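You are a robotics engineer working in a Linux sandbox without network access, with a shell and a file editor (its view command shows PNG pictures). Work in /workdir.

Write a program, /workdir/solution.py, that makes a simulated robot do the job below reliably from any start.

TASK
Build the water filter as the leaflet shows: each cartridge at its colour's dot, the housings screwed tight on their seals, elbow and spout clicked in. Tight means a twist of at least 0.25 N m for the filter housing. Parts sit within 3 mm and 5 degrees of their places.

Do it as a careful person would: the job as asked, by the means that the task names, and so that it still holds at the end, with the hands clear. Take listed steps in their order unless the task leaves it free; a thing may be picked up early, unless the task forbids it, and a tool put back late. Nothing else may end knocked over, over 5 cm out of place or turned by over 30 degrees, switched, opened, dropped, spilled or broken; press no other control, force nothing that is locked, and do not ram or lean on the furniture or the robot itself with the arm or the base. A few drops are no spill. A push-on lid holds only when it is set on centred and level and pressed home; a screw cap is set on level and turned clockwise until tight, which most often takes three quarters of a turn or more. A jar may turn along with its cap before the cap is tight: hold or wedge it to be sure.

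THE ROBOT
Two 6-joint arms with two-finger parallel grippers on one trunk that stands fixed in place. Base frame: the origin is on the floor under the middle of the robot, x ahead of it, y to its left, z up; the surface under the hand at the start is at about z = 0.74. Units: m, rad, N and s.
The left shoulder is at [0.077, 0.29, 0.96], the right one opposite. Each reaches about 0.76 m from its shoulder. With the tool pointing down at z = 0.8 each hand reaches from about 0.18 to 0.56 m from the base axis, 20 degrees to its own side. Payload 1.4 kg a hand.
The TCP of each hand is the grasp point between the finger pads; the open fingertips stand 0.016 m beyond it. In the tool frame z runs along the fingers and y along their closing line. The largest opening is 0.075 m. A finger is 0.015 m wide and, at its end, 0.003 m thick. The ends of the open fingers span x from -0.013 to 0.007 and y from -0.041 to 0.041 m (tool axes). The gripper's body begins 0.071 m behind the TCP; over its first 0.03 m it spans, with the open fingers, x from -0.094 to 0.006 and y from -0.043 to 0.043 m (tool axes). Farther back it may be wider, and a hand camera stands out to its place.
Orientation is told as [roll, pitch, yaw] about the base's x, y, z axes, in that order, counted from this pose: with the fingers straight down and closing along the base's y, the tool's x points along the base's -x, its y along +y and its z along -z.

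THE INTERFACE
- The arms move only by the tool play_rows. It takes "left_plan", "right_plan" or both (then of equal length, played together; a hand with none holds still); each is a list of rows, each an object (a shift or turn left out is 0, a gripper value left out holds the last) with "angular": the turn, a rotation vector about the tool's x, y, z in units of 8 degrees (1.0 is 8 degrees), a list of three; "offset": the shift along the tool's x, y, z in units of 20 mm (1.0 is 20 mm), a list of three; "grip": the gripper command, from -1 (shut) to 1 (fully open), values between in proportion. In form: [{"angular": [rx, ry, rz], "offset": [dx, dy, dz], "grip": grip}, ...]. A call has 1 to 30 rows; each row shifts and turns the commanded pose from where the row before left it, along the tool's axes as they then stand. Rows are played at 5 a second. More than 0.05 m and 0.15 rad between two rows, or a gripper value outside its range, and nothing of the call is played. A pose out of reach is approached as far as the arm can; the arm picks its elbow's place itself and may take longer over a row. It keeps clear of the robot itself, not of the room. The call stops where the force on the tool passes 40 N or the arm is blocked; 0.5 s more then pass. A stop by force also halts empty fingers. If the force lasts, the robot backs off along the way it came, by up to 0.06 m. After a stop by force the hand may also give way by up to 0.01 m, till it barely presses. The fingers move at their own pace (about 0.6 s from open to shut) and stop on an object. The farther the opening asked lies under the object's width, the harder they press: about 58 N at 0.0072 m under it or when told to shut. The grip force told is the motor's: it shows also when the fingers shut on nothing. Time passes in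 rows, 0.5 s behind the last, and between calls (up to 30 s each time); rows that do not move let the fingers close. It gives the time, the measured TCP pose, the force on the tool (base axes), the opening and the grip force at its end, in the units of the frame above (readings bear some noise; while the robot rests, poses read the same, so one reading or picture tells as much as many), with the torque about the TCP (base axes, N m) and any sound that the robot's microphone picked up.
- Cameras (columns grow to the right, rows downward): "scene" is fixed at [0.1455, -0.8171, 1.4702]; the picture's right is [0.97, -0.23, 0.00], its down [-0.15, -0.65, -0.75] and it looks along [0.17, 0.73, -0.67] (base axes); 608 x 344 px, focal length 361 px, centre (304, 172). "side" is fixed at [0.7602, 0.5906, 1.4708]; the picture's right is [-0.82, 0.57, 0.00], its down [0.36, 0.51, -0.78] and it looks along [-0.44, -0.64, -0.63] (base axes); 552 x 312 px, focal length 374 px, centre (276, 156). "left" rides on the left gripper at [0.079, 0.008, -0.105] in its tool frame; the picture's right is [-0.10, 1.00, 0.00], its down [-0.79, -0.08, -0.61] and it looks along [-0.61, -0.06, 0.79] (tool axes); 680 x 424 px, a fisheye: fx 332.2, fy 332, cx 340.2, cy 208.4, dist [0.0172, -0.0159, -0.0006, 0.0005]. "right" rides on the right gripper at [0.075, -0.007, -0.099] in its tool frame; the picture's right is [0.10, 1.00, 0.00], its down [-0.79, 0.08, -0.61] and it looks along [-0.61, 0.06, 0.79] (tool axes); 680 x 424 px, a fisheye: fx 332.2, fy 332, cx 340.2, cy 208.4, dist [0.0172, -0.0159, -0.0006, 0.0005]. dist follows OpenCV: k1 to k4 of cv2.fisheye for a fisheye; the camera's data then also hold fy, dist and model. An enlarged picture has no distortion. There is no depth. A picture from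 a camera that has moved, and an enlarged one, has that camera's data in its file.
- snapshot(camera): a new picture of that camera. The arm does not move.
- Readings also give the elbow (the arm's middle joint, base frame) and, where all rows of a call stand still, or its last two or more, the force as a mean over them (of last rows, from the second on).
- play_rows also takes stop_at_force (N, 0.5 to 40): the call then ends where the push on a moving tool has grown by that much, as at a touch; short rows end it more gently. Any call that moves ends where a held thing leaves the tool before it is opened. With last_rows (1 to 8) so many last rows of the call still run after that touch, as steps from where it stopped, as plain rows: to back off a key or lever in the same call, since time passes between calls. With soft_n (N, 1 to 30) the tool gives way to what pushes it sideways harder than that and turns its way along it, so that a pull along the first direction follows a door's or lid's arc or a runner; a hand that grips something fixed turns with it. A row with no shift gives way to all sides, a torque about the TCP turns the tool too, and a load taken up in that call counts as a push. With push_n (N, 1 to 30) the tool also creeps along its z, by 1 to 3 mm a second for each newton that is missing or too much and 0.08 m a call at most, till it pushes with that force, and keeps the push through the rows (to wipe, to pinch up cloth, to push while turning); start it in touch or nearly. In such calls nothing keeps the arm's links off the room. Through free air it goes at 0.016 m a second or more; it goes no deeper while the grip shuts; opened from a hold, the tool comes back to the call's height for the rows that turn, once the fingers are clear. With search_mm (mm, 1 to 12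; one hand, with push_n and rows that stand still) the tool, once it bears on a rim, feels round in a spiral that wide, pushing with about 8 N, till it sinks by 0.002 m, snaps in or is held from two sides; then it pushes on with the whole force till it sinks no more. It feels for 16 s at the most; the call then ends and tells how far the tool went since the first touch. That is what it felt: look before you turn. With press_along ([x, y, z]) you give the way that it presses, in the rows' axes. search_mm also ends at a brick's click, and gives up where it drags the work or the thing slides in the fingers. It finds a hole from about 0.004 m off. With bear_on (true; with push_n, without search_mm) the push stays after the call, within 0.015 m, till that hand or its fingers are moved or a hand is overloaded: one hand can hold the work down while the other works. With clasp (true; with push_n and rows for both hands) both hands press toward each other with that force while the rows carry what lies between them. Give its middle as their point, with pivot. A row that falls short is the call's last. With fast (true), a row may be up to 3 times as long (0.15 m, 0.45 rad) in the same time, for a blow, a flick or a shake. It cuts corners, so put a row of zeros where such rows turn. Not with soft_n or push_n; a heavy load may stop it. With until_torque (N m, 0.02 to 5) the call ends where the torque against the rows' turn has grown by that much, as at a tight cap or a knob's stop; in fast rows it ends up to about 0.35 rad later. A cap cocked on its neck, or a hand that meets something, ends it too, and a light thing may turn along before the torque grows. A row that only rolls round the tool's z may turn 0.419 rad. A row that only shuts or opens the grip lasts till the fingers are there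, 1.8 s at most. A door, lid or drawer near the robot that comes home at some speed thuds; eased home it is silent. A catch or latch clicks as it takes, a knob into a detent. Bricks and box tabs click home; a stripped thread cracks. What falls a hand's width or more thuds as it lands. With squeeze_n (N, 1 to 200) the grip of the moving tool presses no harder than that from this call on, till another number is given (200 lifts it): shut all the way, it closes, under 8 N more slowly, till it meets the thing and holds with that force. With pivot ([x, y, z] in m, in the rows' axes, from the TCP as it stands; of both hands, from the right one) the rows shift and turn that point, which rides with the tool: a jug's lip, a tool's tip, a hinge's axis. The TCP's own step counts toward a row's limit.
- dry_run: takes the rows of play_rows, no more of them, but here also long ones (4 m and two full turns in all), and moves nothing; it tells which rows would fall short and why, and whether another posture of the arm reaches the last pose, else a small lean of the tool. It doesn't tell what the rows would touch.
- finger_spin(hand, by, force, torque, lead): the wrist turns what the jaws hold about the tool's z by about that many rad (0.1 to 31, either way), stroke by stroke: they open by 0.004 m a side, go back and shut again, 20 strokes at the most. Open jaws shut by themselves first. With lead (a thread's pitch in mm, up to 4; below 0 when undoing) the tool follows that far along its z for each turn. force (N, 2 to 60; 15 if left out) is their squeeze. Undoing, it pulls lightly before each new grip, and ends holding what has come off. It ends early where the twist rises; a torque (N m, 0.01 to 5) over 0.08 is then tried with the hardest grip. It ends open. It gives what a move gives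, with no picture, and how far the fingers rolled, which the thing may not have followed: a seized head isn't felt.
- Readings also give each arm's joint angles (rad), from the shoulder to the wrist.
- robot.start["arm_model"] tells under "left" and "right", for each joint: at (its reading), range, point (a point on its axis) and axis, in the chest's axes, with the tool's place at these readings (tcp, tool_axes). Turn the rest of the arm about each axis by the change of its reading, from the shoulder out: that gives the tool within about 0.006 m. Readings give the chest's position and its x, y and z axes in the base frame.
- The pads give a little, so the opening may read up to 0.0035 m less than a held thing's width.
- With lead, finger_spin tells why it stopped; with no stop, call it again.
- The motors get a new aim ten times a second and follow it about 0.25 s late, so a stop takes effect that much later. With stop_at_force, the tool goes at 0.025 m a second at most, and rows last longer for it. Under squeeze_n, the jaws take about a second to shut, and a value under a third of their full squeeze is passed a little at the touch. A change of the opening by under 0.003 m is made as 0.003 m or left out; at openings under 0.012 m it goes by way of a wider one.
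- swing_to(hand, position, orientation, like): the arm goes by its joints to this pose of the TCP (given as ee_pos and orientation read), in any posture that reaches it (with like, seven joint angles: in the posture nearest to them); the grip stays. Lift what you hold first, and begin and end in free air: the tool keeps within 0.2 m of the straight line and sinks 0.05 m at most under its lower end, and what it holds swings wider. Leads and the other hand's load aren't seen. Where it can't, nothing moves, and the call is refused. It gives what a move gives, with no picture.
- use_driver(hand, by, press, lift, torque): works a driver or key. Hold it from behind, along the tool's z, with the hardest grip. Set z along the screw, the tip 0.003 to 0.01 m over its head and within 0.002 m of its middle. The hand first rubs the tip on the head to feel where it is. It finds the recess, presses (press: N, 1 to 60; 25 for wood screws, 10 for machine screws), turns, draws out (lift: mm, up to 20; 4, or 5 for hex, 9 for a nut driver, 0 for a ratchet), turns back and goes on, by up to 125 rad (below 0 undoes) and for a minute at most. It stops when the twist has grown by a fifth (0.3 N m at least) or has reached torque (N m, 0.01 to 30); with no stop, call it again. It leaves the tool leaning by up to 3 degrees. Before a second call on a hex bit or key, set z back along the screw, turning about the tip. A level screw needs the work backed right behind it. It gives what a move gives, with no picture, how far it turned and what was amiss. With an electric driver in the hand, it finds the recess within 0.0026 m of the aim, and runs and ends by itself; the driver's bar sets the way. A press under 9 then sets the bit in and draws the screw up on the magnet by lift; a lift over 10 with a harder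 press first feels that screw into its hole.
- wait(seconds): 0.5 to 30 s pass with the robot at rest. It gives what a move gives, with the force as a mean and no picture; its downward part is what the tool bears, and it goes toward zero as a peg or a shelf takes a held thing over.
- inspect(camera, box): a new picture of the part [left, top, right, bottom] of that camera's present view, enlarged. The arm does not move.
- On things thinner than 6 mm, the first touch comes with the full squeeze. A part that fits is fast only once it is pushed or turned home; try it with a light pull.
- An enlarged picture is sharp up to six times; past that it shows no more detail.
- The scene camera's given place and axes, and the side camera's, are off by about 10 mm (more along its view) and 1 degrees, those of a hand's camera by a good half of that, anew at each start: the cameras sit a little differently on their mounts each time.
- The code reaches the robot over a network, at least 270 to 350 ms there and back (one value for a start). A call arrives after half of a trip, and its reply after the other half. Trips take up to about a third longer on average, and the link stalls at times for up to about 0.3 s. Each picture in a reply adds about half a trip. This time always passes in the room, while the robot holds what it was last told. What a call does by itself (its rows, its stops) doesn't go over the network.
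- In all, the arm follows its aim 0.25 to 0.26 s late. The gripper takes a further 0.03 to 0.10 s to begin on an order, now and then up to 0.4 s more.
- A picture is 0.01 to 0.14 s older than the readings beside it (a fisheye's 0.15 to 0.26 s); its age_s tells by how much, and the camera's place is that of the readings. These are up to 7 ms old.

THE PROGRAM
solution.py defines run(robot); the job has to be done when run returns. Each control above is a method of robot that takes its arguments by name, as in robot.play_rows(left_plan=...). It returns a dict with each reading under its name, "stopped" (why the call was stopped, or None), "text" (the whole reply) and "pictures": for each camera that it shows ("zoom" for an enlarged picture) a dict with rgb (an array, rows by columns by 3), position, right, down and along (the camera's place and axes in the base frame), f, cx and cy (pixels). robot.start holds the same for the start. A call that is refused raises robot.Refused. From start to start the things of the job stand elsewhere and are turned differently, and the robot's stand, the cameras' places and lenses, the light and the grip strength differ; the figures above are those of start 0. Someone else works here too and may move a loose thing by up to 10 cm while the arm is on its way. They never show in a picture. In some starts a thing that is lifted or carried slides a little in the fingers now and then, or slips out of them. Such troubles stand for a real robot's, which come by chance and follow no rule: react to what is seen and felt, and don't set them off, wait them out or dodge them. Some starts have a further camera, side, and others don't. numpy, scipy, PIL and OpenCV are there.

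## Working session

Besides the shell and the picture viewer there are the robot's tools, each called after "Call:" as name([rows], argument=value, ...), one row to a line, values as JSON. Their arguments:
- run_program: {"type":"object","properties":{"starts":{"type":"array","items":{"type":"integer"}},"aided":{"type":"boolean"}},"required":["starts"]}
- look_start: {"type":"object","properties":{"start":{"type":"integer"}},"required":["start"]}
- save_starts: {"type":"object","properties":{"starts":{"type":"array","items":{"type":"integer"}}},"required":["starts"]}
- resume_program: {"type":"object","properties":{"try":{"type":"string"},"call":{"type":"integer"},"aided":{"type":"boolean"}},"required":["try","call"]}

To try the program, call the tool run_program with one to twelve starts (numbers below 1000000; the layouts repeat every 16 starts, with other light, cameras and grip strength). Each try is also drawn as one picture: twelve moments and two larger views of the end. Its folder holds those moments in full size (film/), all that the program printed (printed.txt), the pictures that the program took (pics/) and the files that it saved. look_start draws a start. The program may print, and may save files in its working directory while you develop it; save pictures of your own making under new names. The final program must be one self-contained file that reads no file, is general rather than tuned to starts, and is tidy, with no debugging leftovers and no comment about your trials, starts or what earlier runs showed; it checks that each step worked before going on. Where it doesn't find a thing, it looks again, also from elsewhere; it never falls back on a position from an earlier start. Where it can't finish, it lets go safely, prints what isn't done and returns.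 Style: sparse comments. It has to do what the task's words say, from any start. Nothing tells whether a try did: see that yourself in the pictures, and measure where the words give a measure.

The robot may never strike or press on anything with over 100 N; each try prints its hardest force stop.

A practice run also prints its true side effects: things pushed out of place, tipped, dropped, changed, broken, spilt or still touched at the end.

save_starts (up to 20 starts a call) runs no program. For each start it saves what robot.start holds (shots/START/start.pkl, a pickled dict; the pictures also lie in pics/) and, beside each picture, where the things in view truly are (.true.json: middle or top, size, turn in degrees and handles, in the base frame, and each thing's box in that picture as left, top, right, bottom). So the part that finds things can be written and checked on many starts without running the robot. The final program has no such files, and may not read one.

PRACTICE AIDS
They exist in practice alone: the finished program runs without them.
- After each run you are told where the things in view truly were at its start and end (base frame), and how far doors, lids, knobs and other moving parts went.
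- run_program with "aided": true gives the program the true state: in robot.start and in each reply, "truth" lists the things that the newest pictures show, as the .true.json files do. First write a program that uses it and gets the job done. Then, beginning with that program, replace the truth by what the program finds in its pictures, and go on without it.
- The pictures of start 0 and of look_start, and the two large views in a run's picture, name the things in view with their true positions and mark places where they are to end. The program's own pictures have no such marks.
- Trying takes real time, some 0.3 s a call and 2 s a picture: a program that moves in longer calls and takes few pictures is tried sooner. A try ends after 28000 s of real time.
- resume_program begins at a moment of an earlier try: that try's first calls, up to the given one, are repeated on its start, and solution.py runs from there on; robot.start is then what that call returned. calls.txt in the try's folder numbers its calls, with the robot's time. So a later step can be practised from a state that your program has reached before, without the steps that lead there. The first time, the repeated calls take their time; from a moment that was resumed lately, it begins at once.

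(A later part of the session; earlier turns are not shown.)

```bash
cd /workdir && cat src/e_arm.py src/e_parts.py src/f_rig.py
```

```text
# ---------------------------------------------------------------- the arms

OPEN = 0.075
BAND = np.array([3.3, 12.5, 9, 9.5, 6, 5.5]) * 1e-3
STIFFNESS = np.array([80.0, 80, 80, 10, 10, 10])
FLEX = np.array([0, 0.3, 0.3, 5, 5, 5]) * 1e-3

# Balls round the links: the link, its place before and over the shoulder with all joints at zero, radius.
LINK_BALLS = np.array([
    [0, -0.02, -0.04, 0.05], [0, 0, 0, 0.05], [1, 0, 0.07, 0.045], [1, 0, 0.14, 0.045], [1, 0, 0.2, 0.048],
    [1, 0, 0.264, 0.058], [2, -0.05, 0.28, 0.052], [2, -0.06, 0.34, 0.043], [2, -0.06, 0.4, 0.043],
    [2, -0.06, 0.455, 0.043], [2, -0.06, 0.509, 0.048], [3, -0.085, 0.545, 0.038], [3, -0.112, 0.583, 0.044],
    [3, -0.06, 0.583, 0.044]])
LINK_MASS = np.array([0, 0, 0.3, 0.3, 0.3, 0.3, 0.2, 0.2, 0.2, 0.2, 0.2, 0.2, 0.25, 0.4])
# Balls in a finger: x, distance behind its inner face, z, radius.
FINGER_BALLS = np.array([[x, y, z, r] for z, y, r, xs in (
    (0.0135, 0.001, 0.0025, (0.004, -0.0035)), (0.005, 0.0015, 0.0032, (0.003, -0.005, -0.012)),
    (-0.004, 0.003, 0.004, (0.002, -0.009, -0.02)), (-0.015, 0.0045, 0.005, (0.001, -0.013, -0.027)),
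    (-0.027, 0.008, 0.007, (-0.001, -0.018, -0.035)), (-0.042, 0.012, 0.01, (-0.004, -0.027, -0.05)),
    (-0.06, 0.016, 0.013, (-0.006, -0.033, -0.06, -0.085))) for x in xs])
BODY_BALLS = np.array(
    [[x, y, -0.084, 0.02] for x in (-0.009, -0.044, -0.079) for y in (-0.042, -0.014, 0.014, 0.042)]
    + [[-0.044, 0, -0.12, 0.04], [0.008, 0, -0.128, 0.016], [0.034, 0, -0.128, 0.016], [0.06, 0, -0.128, 0.016],
       [0.091, 0, -0.121, 0.032]])


def hand_balls(width):
    balls = np.vstack([FINGER_BALLS, FINGER_BALLS * [1, -1, 1, 1], BODY_BALLS])
    side = np.repeat([0.5, -0.5, 0], [len(FINGER_BALLS)] * 2 + [len(BODY_BALLS)])
    return balls[:, :3] + (side * width)[..., None] * EY, balls[:, 3]


class Arm:
    """One arm: its readings, its commanded joints, and how its true joints differ from the read ones."""

    def __init__(self, name, start):
        self.name, self.side = name, 1 if name == 'left' else -1
        self.chest = pose(Rotation.from_matrix(np.array(start['chest axes']).T).as_matrix(), start['chest position'])
        self.model = start['arm_model'][name]
        self.chain = self.motors = Chain(self.model, self.chest)
        zero = self.chain.frames(np.zeros(6))
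        shoulder = apply(zero[1], self.chain.point[1])
        self.links = [(int(k), apply(inv(zero[int(k)]), shoulder + self.chest[:3, :3] @ [x, 0, z]))
                      for k, x, z, _ in LINK_BALLS]
        self.offset, self.flex = np.zeros(6), FLEX.copy()
        self.read(start)
        self.lens = View(start['pictures'][name])
        self.mount = inv(self.chain.fk(self.reading)) @ self.lens.T
        self.aim, self.sense, self.torque = self.reading.copy(), np.zeros(6), np.zeros(6)
        self.held, self.grasp, self.span = None, None, 0.0

    def read(self, reply):
        q = np.array(reply[self.name + '_joint angles'])[Chain.USED]
        R = Rotation.from_euler('xyz', reply[self.name + '_orientation']).as_matrix() @ DOWN
        T = self.motors.fk(q)
        weight = np.array([3.0, 3.0, 3.0, 0.8, 0.8, 0.8]) * 1e3
        J = self.motors.jacobian(q, T[:3, 3]) * weight[:, None]
        miss = np.r_[reply[self.name + '_ee_pos'] - T[:3, 3], rotvec(R @ T[:3, :3].T)] * weight
        self.reading = q + np.linalg.solve(J.T @ J + np.eye(6) * 1e6, J.T @ miss)
        self.width = reply[self.name + '_gripper_width']
        self.force = np.array(reply[self.name + '_force'])
        self.moment = np.array(reply[self.name + '_moment'])

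    def footing(self, x):
        """A small move of the whole arm about its foot."""
        return shift(self.motors.point[0]) @ nudge(x) @ shift(-self.motors.point[0])

    def link_places(self, frames):
        return np.stack([apply(frames[k], p) for k, p in self.links], -2)

    def weight_torque(self, q):
        frames = self.chain.frames(q)
        hand = apply(frames[-1] @ self.chain.home, [-0.035, 0, -0.09])
        places = np.concatenate([self.link_places(frames), hand[..., None, :]], -2)
        borne = np.r_[LINK_MASS, 0.75] * (np.r_[LINK_BALLS[:, 0], 5] >= np.arange(6)[:, None])
        points, axes = self.chain.axes(q)
        lever = borne @ places - borne.sum(1)[:, None] * points
        return dot(np.cross(lever, -9.81 * EZ), axes)

    def error(self, q):
        return self.offset + self.flex * (self.weight_torque(q) - self.torque)

    @property
    def q(self):
        return self.reading + self.error(self.reading)

    @property
    def T(self):
        return self.chain.fk(self.q)

    def balls(self, q, width=None, load=None):
        """Middles and radii of the balls round the links, the hand and its load."""
        hand, radii = hand_balls(self.width if width is None else width)
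        if load is None and self.held:
            load = self.held.balls_from(self.grasp)
        if load is not None and len(load):
            hand, radii = np.vstack([hand, load[:, :3]]), np.r_[radii, load[:, 3]]
        frames = self.chain.frames(q)
        places = np.concatenate([self.link_places(frames), apply(frames[-1] @ self.chain.home, hand)], -2)
        return places, np.r_[LINK_BALLS[:, 3], radii]


# ---------------------------------------------------------------- the room

class Solid:
    """A box (three half sizes) or a cylinder along z (radius and half length)."""

    def __init__(self, T, half):
        self.T, self.half = T, np.asarray(half, float)

    def moved(self, T):
        return Solid(T @ self.T, self.half)

    def distance(self, p):
        local = np.abs((p - self.T[:3, 3]) @ self.T[:3, :3])
        if len(self.half) == 2:
            local = np.stack([np.hypot(local[..., 0], local[..., 1]), local[..., 2]], -1)
        d = local - self.half
        return np.sqrt((np.maximum(d, 0) ** 2).sum(-1)) + np.minimum(d.max(-1), 0)


def box(low, high):
    low, high = np.asarray(low, float), np.asarray(high, float)
    return Solid(shift((low + high) / 2), (high - low) / 2)


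def rod(a, b, r):
    a, b = np.asarray(a, float), np.asarray(b, float)
    return Solid(frame(b - a, [0.3, 0.9, 0.1], (a + b) / 2), [r, norm(b - a) / 2])


def ball_gaps(a, ra, b, rb):
    """Least gap between two sets of balls, for each pose."""
    square = dot(a, a)[..., :, None] + dot(b, b)[..., None, :] - 2 * a @ np.swapaxes(b, -1, -2)
    return (np.sqrt(np.maximum(square, 0)) - ra[:, None] - rb).min((-1, -2))


def solid_gaps(places, radii, solids, far=0.05):
    """Least gap between balls and the table or these solids, for each pose."""
    flat, r = places.reshape(-1, 3), np.broadcast_to(radii, places.shape[:-1]).ravel()
    least = np.minimum(flat[:, 2] - r - TABLE, far)
    square = dot(flat, flat)
    for solid in solids:
        c = solid.T[:3, 3]
        near = np.flatnonzero(square - 2 * flat @ c + c @ c < (norm(solid.half) + r + far) ** 2)
        least[near] = np.minimum(least[near], solid.distance(flat[near]) - r[near])
    return least.reshape(places.shape[:-1]).min(-1)


TRUNK = [box([-0.08, -0.455, 0.795], [0.17, 0.455, 0.868]), rod([-0.04, 0, 0.86], [-0.04, 0, 1.7], 0.04)]


class Space:
    """The free room of one arm among solids and the other arm."""

    def __init__(self, arm, solids, other=None, width=None, load=None):
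        self.arm, self.solids, self.width, self.load = arm, TRUNK + list(solids), width, load
        self.other = other

    def clearance(self, q):
        q = np.atleast_2d(q)
        out = np.full(len(q), -1.0)
        reachable = np.flatnonzero(self.arm.chain.margin(q) > 0.02)
        for part in np.array_split(reachable, len(reachable) // 400 + 1):
            if not len(part):
                continue
            places, radii = self.arm.balls(q[part], self.width, self.load)
            least = solid_gaps(places[:, 4:], radii[4:], self.solids)
            hand = len(LINK_BALLS)
            least = np.minimum(least, ball_gaps(places[:, hand:], radii[hand:], places[:, :9], radii[:9]))
            if self.other is not None:
                least = np.minimum(least, ball_gaps(places, radii, *self.other))
            out[part] = least
        return out

    def clearance_at(self, T):
        return self.clearance(self.arm.chain.ik(T))

    def passable(self, a, b, need):
        """need: the clearance wanted at a, on the way, and at b."""
        length = joint_length(b - a)
        t = np.linspace(0, 1, int(length / 0.015) + 3)
        wanted = np.minimum(need[1], np.minimum(need[0] + 0.15 * t * length, need[2] + 0.15 * (1 - t) * length))
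        q = a + t[:, None] * (b - a)
        return all((self.clearance(q[k::4]) >= wanted[k::4]).all() for k in (2, 0, 1, 3) if k < len(q))

    def route(self, a, b, rng, room=0.02):
        """Joint waypoints of a free way from a to b, or None."""
        ends = self.clearance(np.array([a, b])) - 0.002
        nodes = np.array([a, b])
        blocked, checked = set(), set()
        for batch in range(4):
            need = np.r_[ends, np.full(len(nodes) - 2, room)]
            cost = joint_length(nodes[:, None] - nodes) + 0.03
            for _ in range(150):
                for i, j in blocked:
                    cost[i, j] = cost[j, i] = np.inf
                way = shortest_way(cost)
                if way is None:
                    break
                for i, j in zip(way[:-1], way[1:]):
                    if (i, j) in checked:
                        continue
                    if not self.passable(nodes[i], nodes[j], (need[i], room, need[j])):
                        blocked.add((i, j))
                        break
                    checked.add((i, j))
                else:
                    return nodes[way]
            nodes = np.vstack([nodes, self.detours(a, b, rng, room + 0.005, batch)])
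        return None

    def detours(self, a, b, rng, room, wider):
        chain, n = self.arm.chain, 120
        t = np.clip(rng.uniform(-0.4, 1.4, (n, 1)), 0, 1)
        T = chain.fk(a + t * (b - a) + rng.normal(0, 0.08 * wider, (n, 6)))
        T[:, :3, 3] += (rng.normal(0, 0.02 + 0.02 * wider, (n, 3)) + EZ * rng.uniform(0, 0.16, (n, 1))
                        - T[:, :3, 2] * rng.uniform(0, 0.08, (n, 1)))
        q = chain.ik(T)
        return q[self.clearance(q) >= room][:14 + 8 * wider]


def joint_length(dq):
    return np.sqrt(((dq * [0.5, 0.5, 0.4, 0.25, 0.2, 0.15]) ** 2).sum(-1))


def shortest_way(cost):
    """Nodes from the first to the second."""
    total, before = cost[0].copy(), np.zeros(len(cost), int)
    for _ in range(4):
        through = total[:, None] + cost
        better = through.min(0) < total - 1e-9
        before[better], total[better] = through.argmin(0)[better], through.min(0)[better]
    if not np.isfinite(total[1]):
        return None
    way = [1]
    while way[-1]:
        way.append(int(before[way[-1]]))
    return way[::-1]


# ---------------------------------------------------------------- the things

def upright(z=0.0):
    return shift([0, 0, TABLE + z])


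def lying(middle, height, side=1, slope=0.0):
    """On its side, with this point of it over the origin."""
    return upright(height) @ spin(side * np.pi / 2, EX) @ spin(slope, EX) @ shift(-np.asarray(middle, float))


def pinches(points, closing, along, angles, depths, width, cost=0.0):
    """Holds that close along one axis: rows of the tool's pose in the part's frame, the width, and a cost.

    At angle 0 the fingers point against along; depth is how far beyond the TCP the point lies.
    """
    points, along = np.atleast_2d(points), np.asarray(along, float)
    k, angle, depth = grid(np.arange(len(points)), np.radians(angles), depths)
    poses = frame(-along, np.cross(closing, -along), points[k]) @ spin(angle, EY) @ shift(0.001 * EX - depth[:, None] * EZ)
    return np.c_[poses.reshape(-1, 16), np.full(len(k), width), np.asarray(cost + 0.0 * k) + 25 * np.maximum(depth, 0)]


class Holds:
    def __init__(self, *rows):
        self.rows = np.vstack(rows)
        self.poses, self.width, self.cost = self.rows[:, :16].reshape(-1, 4, 4), self.rows[:, 16], self.rows[:, 17]

    def costing(self, cost):
        return Holds(np.c_[self.rows[:, :17], cost])


class Thing:
    """Something in the room: T is its pose, or None while it isn't known.

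    rests: the poses in which it can lie at the origin, each with how far it may be turned either way.
    """
    solids, rests, colour, reach, sure = [], [], None, 0.03, 0.6

    def __init__(self, name):
        self.name, self.T, self.placed = name, None, False

    @property
    def middle(self):
        return apply(inv(self.rests[0][0]), [0, 0, self.rests[0][0][2, 3]])


class Leaflet(Thing):
    SLOPE, WIDE, LONG = 0.63, 0.21, 0.327
    CARD = spin(SLOPE, EY)
    solids = [box([0, -WIDE, 0], [0.004, WIDE, LONG]).moved(CARD), box([0.03, -WIDE, 0], [0.3, WIDE, 0.03])]
    rests, reach = [(upright(), 0.7)], 0.21

    def outline(self, eye):
        o, t = Outline(eye), np.linspace(0.02, 0.98, 40)[:, None]
        up = self.CARD[:3, 2]
        o.add(EY * self.WIDE * (2 * t - 1), EY, -up, LIGHT)
        for side in (1, -1):
            o.add(side * self.WIDE * EY + up * self.LONG * t[:24], up, side * EY, ANY)
        return o.table()


class Rest(Thing):
    solids = [box([-0.125, y, 0], [0.125, y + 0.009, 0.009]) for y in (-0.019, 0.01)]
    rests, reach, colour, coloured = [(upright(), np.pi / 2)], 0.13, 'wood', solids

    def outline(self, eye):
        o = Outline(eye)
        for y, side in ((0.019, 1), (0.01, -1), (-0.01, 1), (-0.019, -1)):
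            z = 0.001 if side * (eye[1] - y) > 0 else 0.0085
            o.add([[x, y, z] for x in np.linspace(-0.11, 0.11, 16)], EX, side * EY, WOOD)
            for end in (1, -1):
                z = 0.001 if end * eye[0] > 0.125 else 0.0085
                o.add([[0.125 * end, y - side * d, z] for d in (0.002, 0.004)], EY, end * EX, WOOD)
        return o.table()


class Part(Thing):
    """A thing to fit: its z axis points up once it is in place, from its lower end."""
    round, squeeze, play, room = True, 40, 0.016, 0.0005

    def balls_from(self, grasp):
        return np.hstack([apply(inv(grasp), self.balls[:, :3]), self.balls[:, 3:]])


def ball_ring(z, radius, r, n):
    a = np.arange(n) * 2 * np.pi / n
    return np.stack(np.broadcast_arrays((radius - r) * np.cos(a), (radius - r) * np.sin(a), z, r), 1)


def ball_row(a, b, r):
    places = np.linspace(a, b, int(norm(np.subtract(b, a)) / (1.3 * r)) + 2)
    return np.hstack([places, np.full((len(places), 1), r)])


class Seal(Part):
    OUTER, INNER, HIGH = 0.0285, 0.0245, 0.004
    balls = ball_ring(HIGH / 2, OUTER, 0.002, 16)
    solids = [rod(a[:3], b[:3], 0.002) for a, b in zip(balls, np.roll(balls, 1, 0))]
    rests, colour, coloured = [(upright(0.009), 0), (upright(), 0)], 'red', solids
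    holds = Holds(pinches([0.0265, 0, 0.002], EX, EZ, range(-20, 60, 5), [0.0105, 0.0115, 0.0125], 0.004))
    squeeze, play, rise = 15, 0.011, 0.035

    def outline(self, eye):
        o = Outline(eye)
        o.rim(EZ * (self.HIGH - 0.0003), self.OUTER, EZ, RED, 40)
        o.rim(EZ * 0.0003, self.OUTER, -EZ, RED, 40)
        for z, side in zip((self.HIGH - 0.0003, 0.0003), ('near', 'far') if eye[2] > 0 else ('far', 'near')):
            o.circle(EZ * z, self.INNER, RED, 40, EZ, side, hole=True)
        return o.table()


class Cartridge(Part):
    RADIUS, LONG = 0.0189, 0.098
    solids = [rod(0 * EZ, LONG * EZ, RADIUS)]
    balls = np.vstack([ball_row(EZ * RADIUS, EZ * (LONG - RADIUS), RADIUS), ball_ring(0.006, RADIUS, 0.006, 6),
                       ball_ring(LONG - 0.006, RADIUS, 0.006, 6)])
    rests, reach = [(upright(), 0), (lying(EZ * LONG / 2, RADIUS), np.pi / 2)], 0.055
    holds = Holds(*(pinches(EZ * z, EX, EZ, range(-180, 180, 10), [0.0, 0.006], 2 * 0.0189, cost)
                    for z, cost in ((0.078, 0), (0.086, 0.1), (0.06, 0.2), (0.035, 0.5), (0.018, 0.5))))
    rise = 0.03

    shade = None

    def outline(self, eye):
        o, tint = Outline(eye), GREEN if self.shade == 'green' else ANY
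        o.flanks(0 * EZ, EZ * self.LONG, self.RADIUS, tint, 16)
        for z, axis in ((0, -EZ), (self.LONG, EZ)):
            o.rim(EZ * z, self.RADIUS, axis, tint, 28, ANY)
            if unit(eye - EZ * z) @ axis > 0.3:
                o.circle(EZ * z, 0.0087, ANY, 14)
        return o.table()


class Housing(Part):
    COLLAR, COLLAR_TOP, RADIUS, LONG = 0.0292, 0.02, 0.028, 0.117
    solids = [rod(EZ * COLLAR_TOP, EZ * LONG, RADIUS), rod(0 * EZ, EZ * COLLAR_TOP, COLLAR)]
    balls = np.vstack([ball_row(EZ * COLLAR, EZ * (LONG - RADIUS), RADIUS), ball_ring(0.008, COLLAR, 0.008, 8),
                       ball_ring(LONG - 0.009, RADIUS, 0.009, 8)])
    rests = [(lying(EZ * LONG / 2, 0.0287, 1, 0.012), np.pi / 2), (lying(EZ * LONG / 2, 0.0287, -1, -0.012), np.pi / 2),
             (upright(), 0), (upright(LONG) @ spin(np.pi, EX), 0)]
    colour, coloured, reach = 'clear', solids[:1], 0.07
    holds = Holds(*(pinches(EZ * z, EX, EZ, range(-180, 180, 10), [0.0, 0.007], 2 * 0.028, cost)
                    for z, cost in ((0.095, 0), (0.075, 0.1), (0.055, 0.3), (0.035, 0.5))))
    rise = 0.12

    def outline(self, eye):
        o, top = Outline(eye), EZ * self.COLLAR_TOP
        o.rim(0 * EZ, self.COLLAR, -EZ, ANY, 36, ANY)
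        o.rim(top, self.COLLAR, EZ, LIGHT, 36, ANY)
        o.flanks(0 * EZ, top, self.COLLAR, ANY, 4)
        o.solid(EZ * 0.001, top, self.COLLAR - 0.002)
        if unit(eye - top)[2] > 0.2:
            o.circle(top, 0.0247, ANY, 20)
        o.faint = True
        o.flanks(top, EZ * 0.112, self.RADIUS, ANY, 18)
        if unit(eye - EZ * self.LONG)[2] > 0.55:
            o.rim(EZ * 0.112, self.RADIUS, EZ, ANY, 28)
        else:
            o.rim(EZ * self.LONG, 0.0248, EZ, ANY, 28)
        return o.table()


STEM_R, STEM_LONG = 0.005, 0.018


class Elbow(Part):
    RADIUS, LONG, BRANCH, OUTLET = 0.008, 0.046, 0.037, 0.022
    solids = [rod(EZ * STEM_LONG, EZ * LONG, RADIUS), rod(0 * EZ, EZ * STEM_LONG, STEM_R),
              rod(EZ * BRANCH, [OUTLET + 0.002, 0, BRANCH], RADIUS)]
    balls = np.vstack([ball_row(EZ * STEM_R, EZ * STEM_LONG, STEM_R), ball_row(EZ * 0.025, EZ * 0.039, RADIUS),
                       ball_row([0.008, 0, BRANCH], [0.017, 0, BRANCH], RADIUS)])
    rests = [(lying([0.008, 0, 0.023], 0.008, side), np.pi) for side in (1, -1)]
    round, colour, coloured = False, 'blue', solids
    holds = Holds(
        *(pinches(EZ * z, side * axis, EZ, range(-180, 180, 10), [0.003, 0.007, 0.01], width, cost)
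          for side in (1, -1) for z, axis, width, cost in ((0.036, EY, 0.016, 0), (0.024, EX, 0.016, 0.3),
                                                         (0.008, EX, 0.01, 0.6), (0.008, EY, 0.01, 0.6))),
        *(pinches([0.008, 0, 0.037], side * EX, EZ, range(-180, 180, 10), [0.003, 0.007, 0.01], 0.032, 0.2)
          for side in (1, -1)))
    rise = 0.03

    def outline(self, eye):
        o, fork, r = Outline(eye), EZ * self.BRANCH, self.RADIUS
        for a, b, radius, n in ((EZ * 0.0015, EZ * STEM_LONG, STEM_R, 8), (EZ * STEM_LONG, EZ * 0.045, r, 10),
                                (fork + EX * 0.003, fork + EX * self.OUTLET, r, 8)):
            o.flanks(a, b, radius, BLUE, n)
            o.solid(a, b, radius - 0.0003)
        o.solid(fork, fork + EX * (self.OUTLET + 0.002), 0.006)
        o.rim(0 * EZ, 0.0038, -EZ, BLUE, 12)
        o.rim(EZ * STEM_LONG, r, -EZ, BLUE, 16)
        o.rim(EZ * self.LONG, 0.006, EZ, BLUE, 14)
        o.rim(fork + EX * self.OUTLET, r, EX, BLUE, 16)
        return o.table()


class Spout(Part):
    TUBE, COLLAR, BEND, STRAIGHT = 0.006, 0.0075, 0.042, 0.141
    ARC = EX * BEND + EZ * STRAIGHT + turned(-EX * BEND, EY, np.linspace(0, np.pi, 25)[:, None].ravel())
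    NOZZLE = EX * 2 * BEND + EZ * np.array([[0.12], [0.131]])
    PIECES = [(EZ * 0.03, EZ * STRAIGHT, TUBE), (EZ * 0.001, EZ * STEM_LONG, STEM_R), (EZ * STEM_LONG, EZ * 0.03, COLLAR),
              (NOZZLE[0], NOZZLE[1], COLLAR), (NOZZLE[1], ARC[-1], TUBE), *zip(ARC[:-1:4], ARC[4::4], [TUBE] * 6)]
    solids = [rod(*piece) for piece in PIECES]
    balls = np.vstack([ball_row(EZ * STEM_R, EZ * STEM_LONG, STEM_R), ball_row(EZ * 0.025, EZ * STRAIGHT, COLLAR),
                       np.c_[ARC[2::2], [TUBE] * 12], np.c_[NOZZLE + EZ * 0.004, [COLLAR] * 2]])
    rests = [(lying([0.042, 0, 0.095], 0.007, side, 0.01 * side), np.pi) for side in (1, -1)]
    round, reach, sure = False, 0.11, 0.5
    holds = Holds(*(pinches(EZ * z, turned(EX, EZ, a), EZ, range(-150, 160, 10), [0.004, 0.0105], 0.012, cost)
                    for a in np.radians(np.arange(0, 360, 30)) for z, cost in ((0.045, 0), (0.07, 0.1), (0.1, 0.3), (0.13, 0.5))))
    rise = 0.03

    def outline(self, eye):
        o = Outline(eye)
        for z in (STEM_LONG, 0.03):
            o.circle(EZ * z, self.COLLAR, ANY, 12, side='near')
        o.faint = True
        for (a, b, r), n in zip(self.PIECES, (24, 8, 4, 3, 2)):
            o.flanks(a, b, r, ANY, n)
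            o.solid(a, b, r - 0.0005)
        for a, b in zip(self.ARC[:-1], self.ARC[1:]):
            o.flanks(a, b, self.TUBE, ANY, 1)
        o.rim(0 * EZ, 0.004, -EZ, ANY, 12)
        o.rim(self.NOZZLE[0], self.COLLAR, -EZ, ANY, 12)
        return o.table()


class Base(Thing):
    solids = ([box(-PLATE * [1, 1, 0], PLATE)] + [rod(p, p + EZ * PORT_TOP, PORT_R) for p in PORTS.values()]
              + [rod(p, p + EZ * z, r) for p in SEATS for z, r in ((BOSS_TOP, BOSS_R), (PEG_TOP, PEG_R))])
    rests, reach = [(upright(), np.pi / 2)], 0.185

    def outline(self, eye):
        return base_outline(eye)


# ---------------------------------------------------------------- moving

class Trouble(Exception):
    """A step did not go as planned."""


class Rig:
    """The robot's controls, in terms of true poses."""

    def __init__(self, robot):
        self.robot = robot
        self.left, self.right = self.arms = [Arm(name, robot.start) for name in HANDS]
        self.rng = np.random.default_rng(1)
        self.heard = ''

    def other(self, arm):
        return self.right if arm is self.left else self.left

    def call(self, control, **arguments):
        try:
            reply = getattr(self.robot, control)(**arguments)
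        except self.robot.Refused as refusal:
            raise Trouble(f'{control} was refused: {refusal}')
        if 'left_ee_pos' in reply:
            for arm in self.arms:
                arm.read(reply)
        return reply

    def rows(self, arm, aims):
        T = arm.chain.fk(np.vstack([arm.aim, aims]))
        steps = inv(T[:-1]) @ T[1:]
        return [{'offset': (D[:3, 3] / 0.02).tolist(), 'angular': (rotvec(D) / np.radians(8)).tolist()}
                for D in steps]

    def split(self, arm, aims, step, turn):
        """The same way in rows that are no longer than this."""
        out, last = [], arm.aim
        for aim in aims:
            T = arm.chain.fk(np.linspace(last, aim, 9))
            D = inv(T[:-1]) @ T[1:]
            size = max(np.linalg.norm(D[:, :3, 3], axis=1).max() / step, np.linalg.norm(rotvec(D), axis=1).max() / turn)
            out.extend(np.linspace(last, aim, int(8 * size) + 2)[1:])
            last = aim
        return np.array(out)

    def play(self, arm, aims, step=0.035, turn=0.135, **options):
        """Commands these joint angles one after the other."""
        aims = self.split(arm, aims, step, turn)
        for first in range(0, len(aims), 30):
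            part = aims[first:first + 30]
            reply = self.call('play_rows', **{arm.name + '_plan': self.rows(arm, part)}, **options)
            arm.aim = part[-1]
            if reply['stopped']:
                arm.aim, arm.sense, arm.torque = arm.reading.copy(), np.zeros(6), np.zeros(6)
                raise Trouble(f"the {arm.name} arm was stopped: {reply['stopped']}")
        return reply

    def follow(self, arm, way, free=True, torque=0.0, **options):
        """Goes along true joint angles, leading each joint by its friction and by the torque that it is to give.

        free: nothing is touched, so what the arm falls short by is made up for in the next move.
        """
        way = np.atleast_2d(way)
        if np.isnan(way).any():
            raise Trouble(f'a pose is out of reach of the {arm.name} arm')
        aims, last = [], arm.q
        for q, arm.torque in zip(way, np.broadcast_to(torque, way.shape)):
            moved = np.abs(q - last) > 0.0015
            arm.sense, last = np.where(moved, np.sign(q - last), arm.sense), np.where(moved, q, last)
            aims.append(q - arm.error(q) + arm.sense * BAND + arm.torque / STIFFNESS)
        reply = self.play(arm, aims, **options)
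        if free:
            arm.aim = arm.aim + 0.6 * np.clip(arm.q - way[-1], -0.04, 0.04)
        return reply

    def line(self, arm, goal, step=0.012, turn=0.1, **options):
        start = arm.T
        distance, angle = gap(start, goal)
        n = int(max(distance / step, angle / turn)) + 1
        return self.follow(arm, arm.chain.ik(blend(start, goal, np.arange(1, n + 1) / n)), **options)

    def settle(self, arm, goal, way, within=0.001, point=(0, 0, 0), tries=4):
        """Comes up to a pose along this way again and again, till this point of the tool is where goal has it."""
        q, aim = arm.chain.ik(goal), apply(goal, point)
        run_up = q - arm.chain.ik(shift(-0.005 * way) @ goal)
        run_up = np.where(run_up < 0, -1, 1) * np.maximum(np.abs(run_up), BAND)
        for _ in range(tries):
            miss = apply(arm.T, point) - aim
            if norm(miss - 0.6 * way * (way @ miss)) < within and gap(arm.T, goal)[1] < 0.015:
                break
            self.follow(arm, q - run_up * np.array([[1], [1], [0.5], [0]]))
        return norm(apply(arm.T, point) - aim)

    def grip(self, arm, width, squeeze=200):
        row = {'grip': float(np.clip(2 * width / OPEN - 1, -1, 1))}
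        return self.call('play_rows', **{arm.name + '_plan': [row]}, squeeze_n=squeeze)

    def look(self, arm, at=None, size=0.1):
        """A picture of the hand's camera; with at, enlarged to show size metres round that point."""
        camera = arm.T @ arm.mount
        if at is None:
            pic = self.call('snapshot', camera=arm.name)['pictures'][arm.name]
        else:
            p = apply(inv(camera), at)
            half = np.clip(arm.lens.f[0] * np.arctan(size / norm(p)), 40, 190)
            middle = np.clip(arm.lens.pixel(p), half, [arm.lens.w - half, arm.lens.h - half])
            part = [int(round(v)) for v in np.r_[middle - half, middle + half]]
            pic = self.call('inspect', camera=arm.name, box=part)['pictures']['zoom']
        view = View(pic)
        view.arm, view.reading, view.width, view.T = arm, arm.reading.copy(), arm.width, camera
        block_gripper(view, inv(arm.mount), arm.width)
        other = self.other(arm)
        block_gripper(view, inv(camera) @ other.T, other.width)
        places, radii = other.balls(other.q, load=np.zeros((0, 4)))
        block_balls(view, places[radii > 0.014], radii[radii > 0.014])
        return view
```

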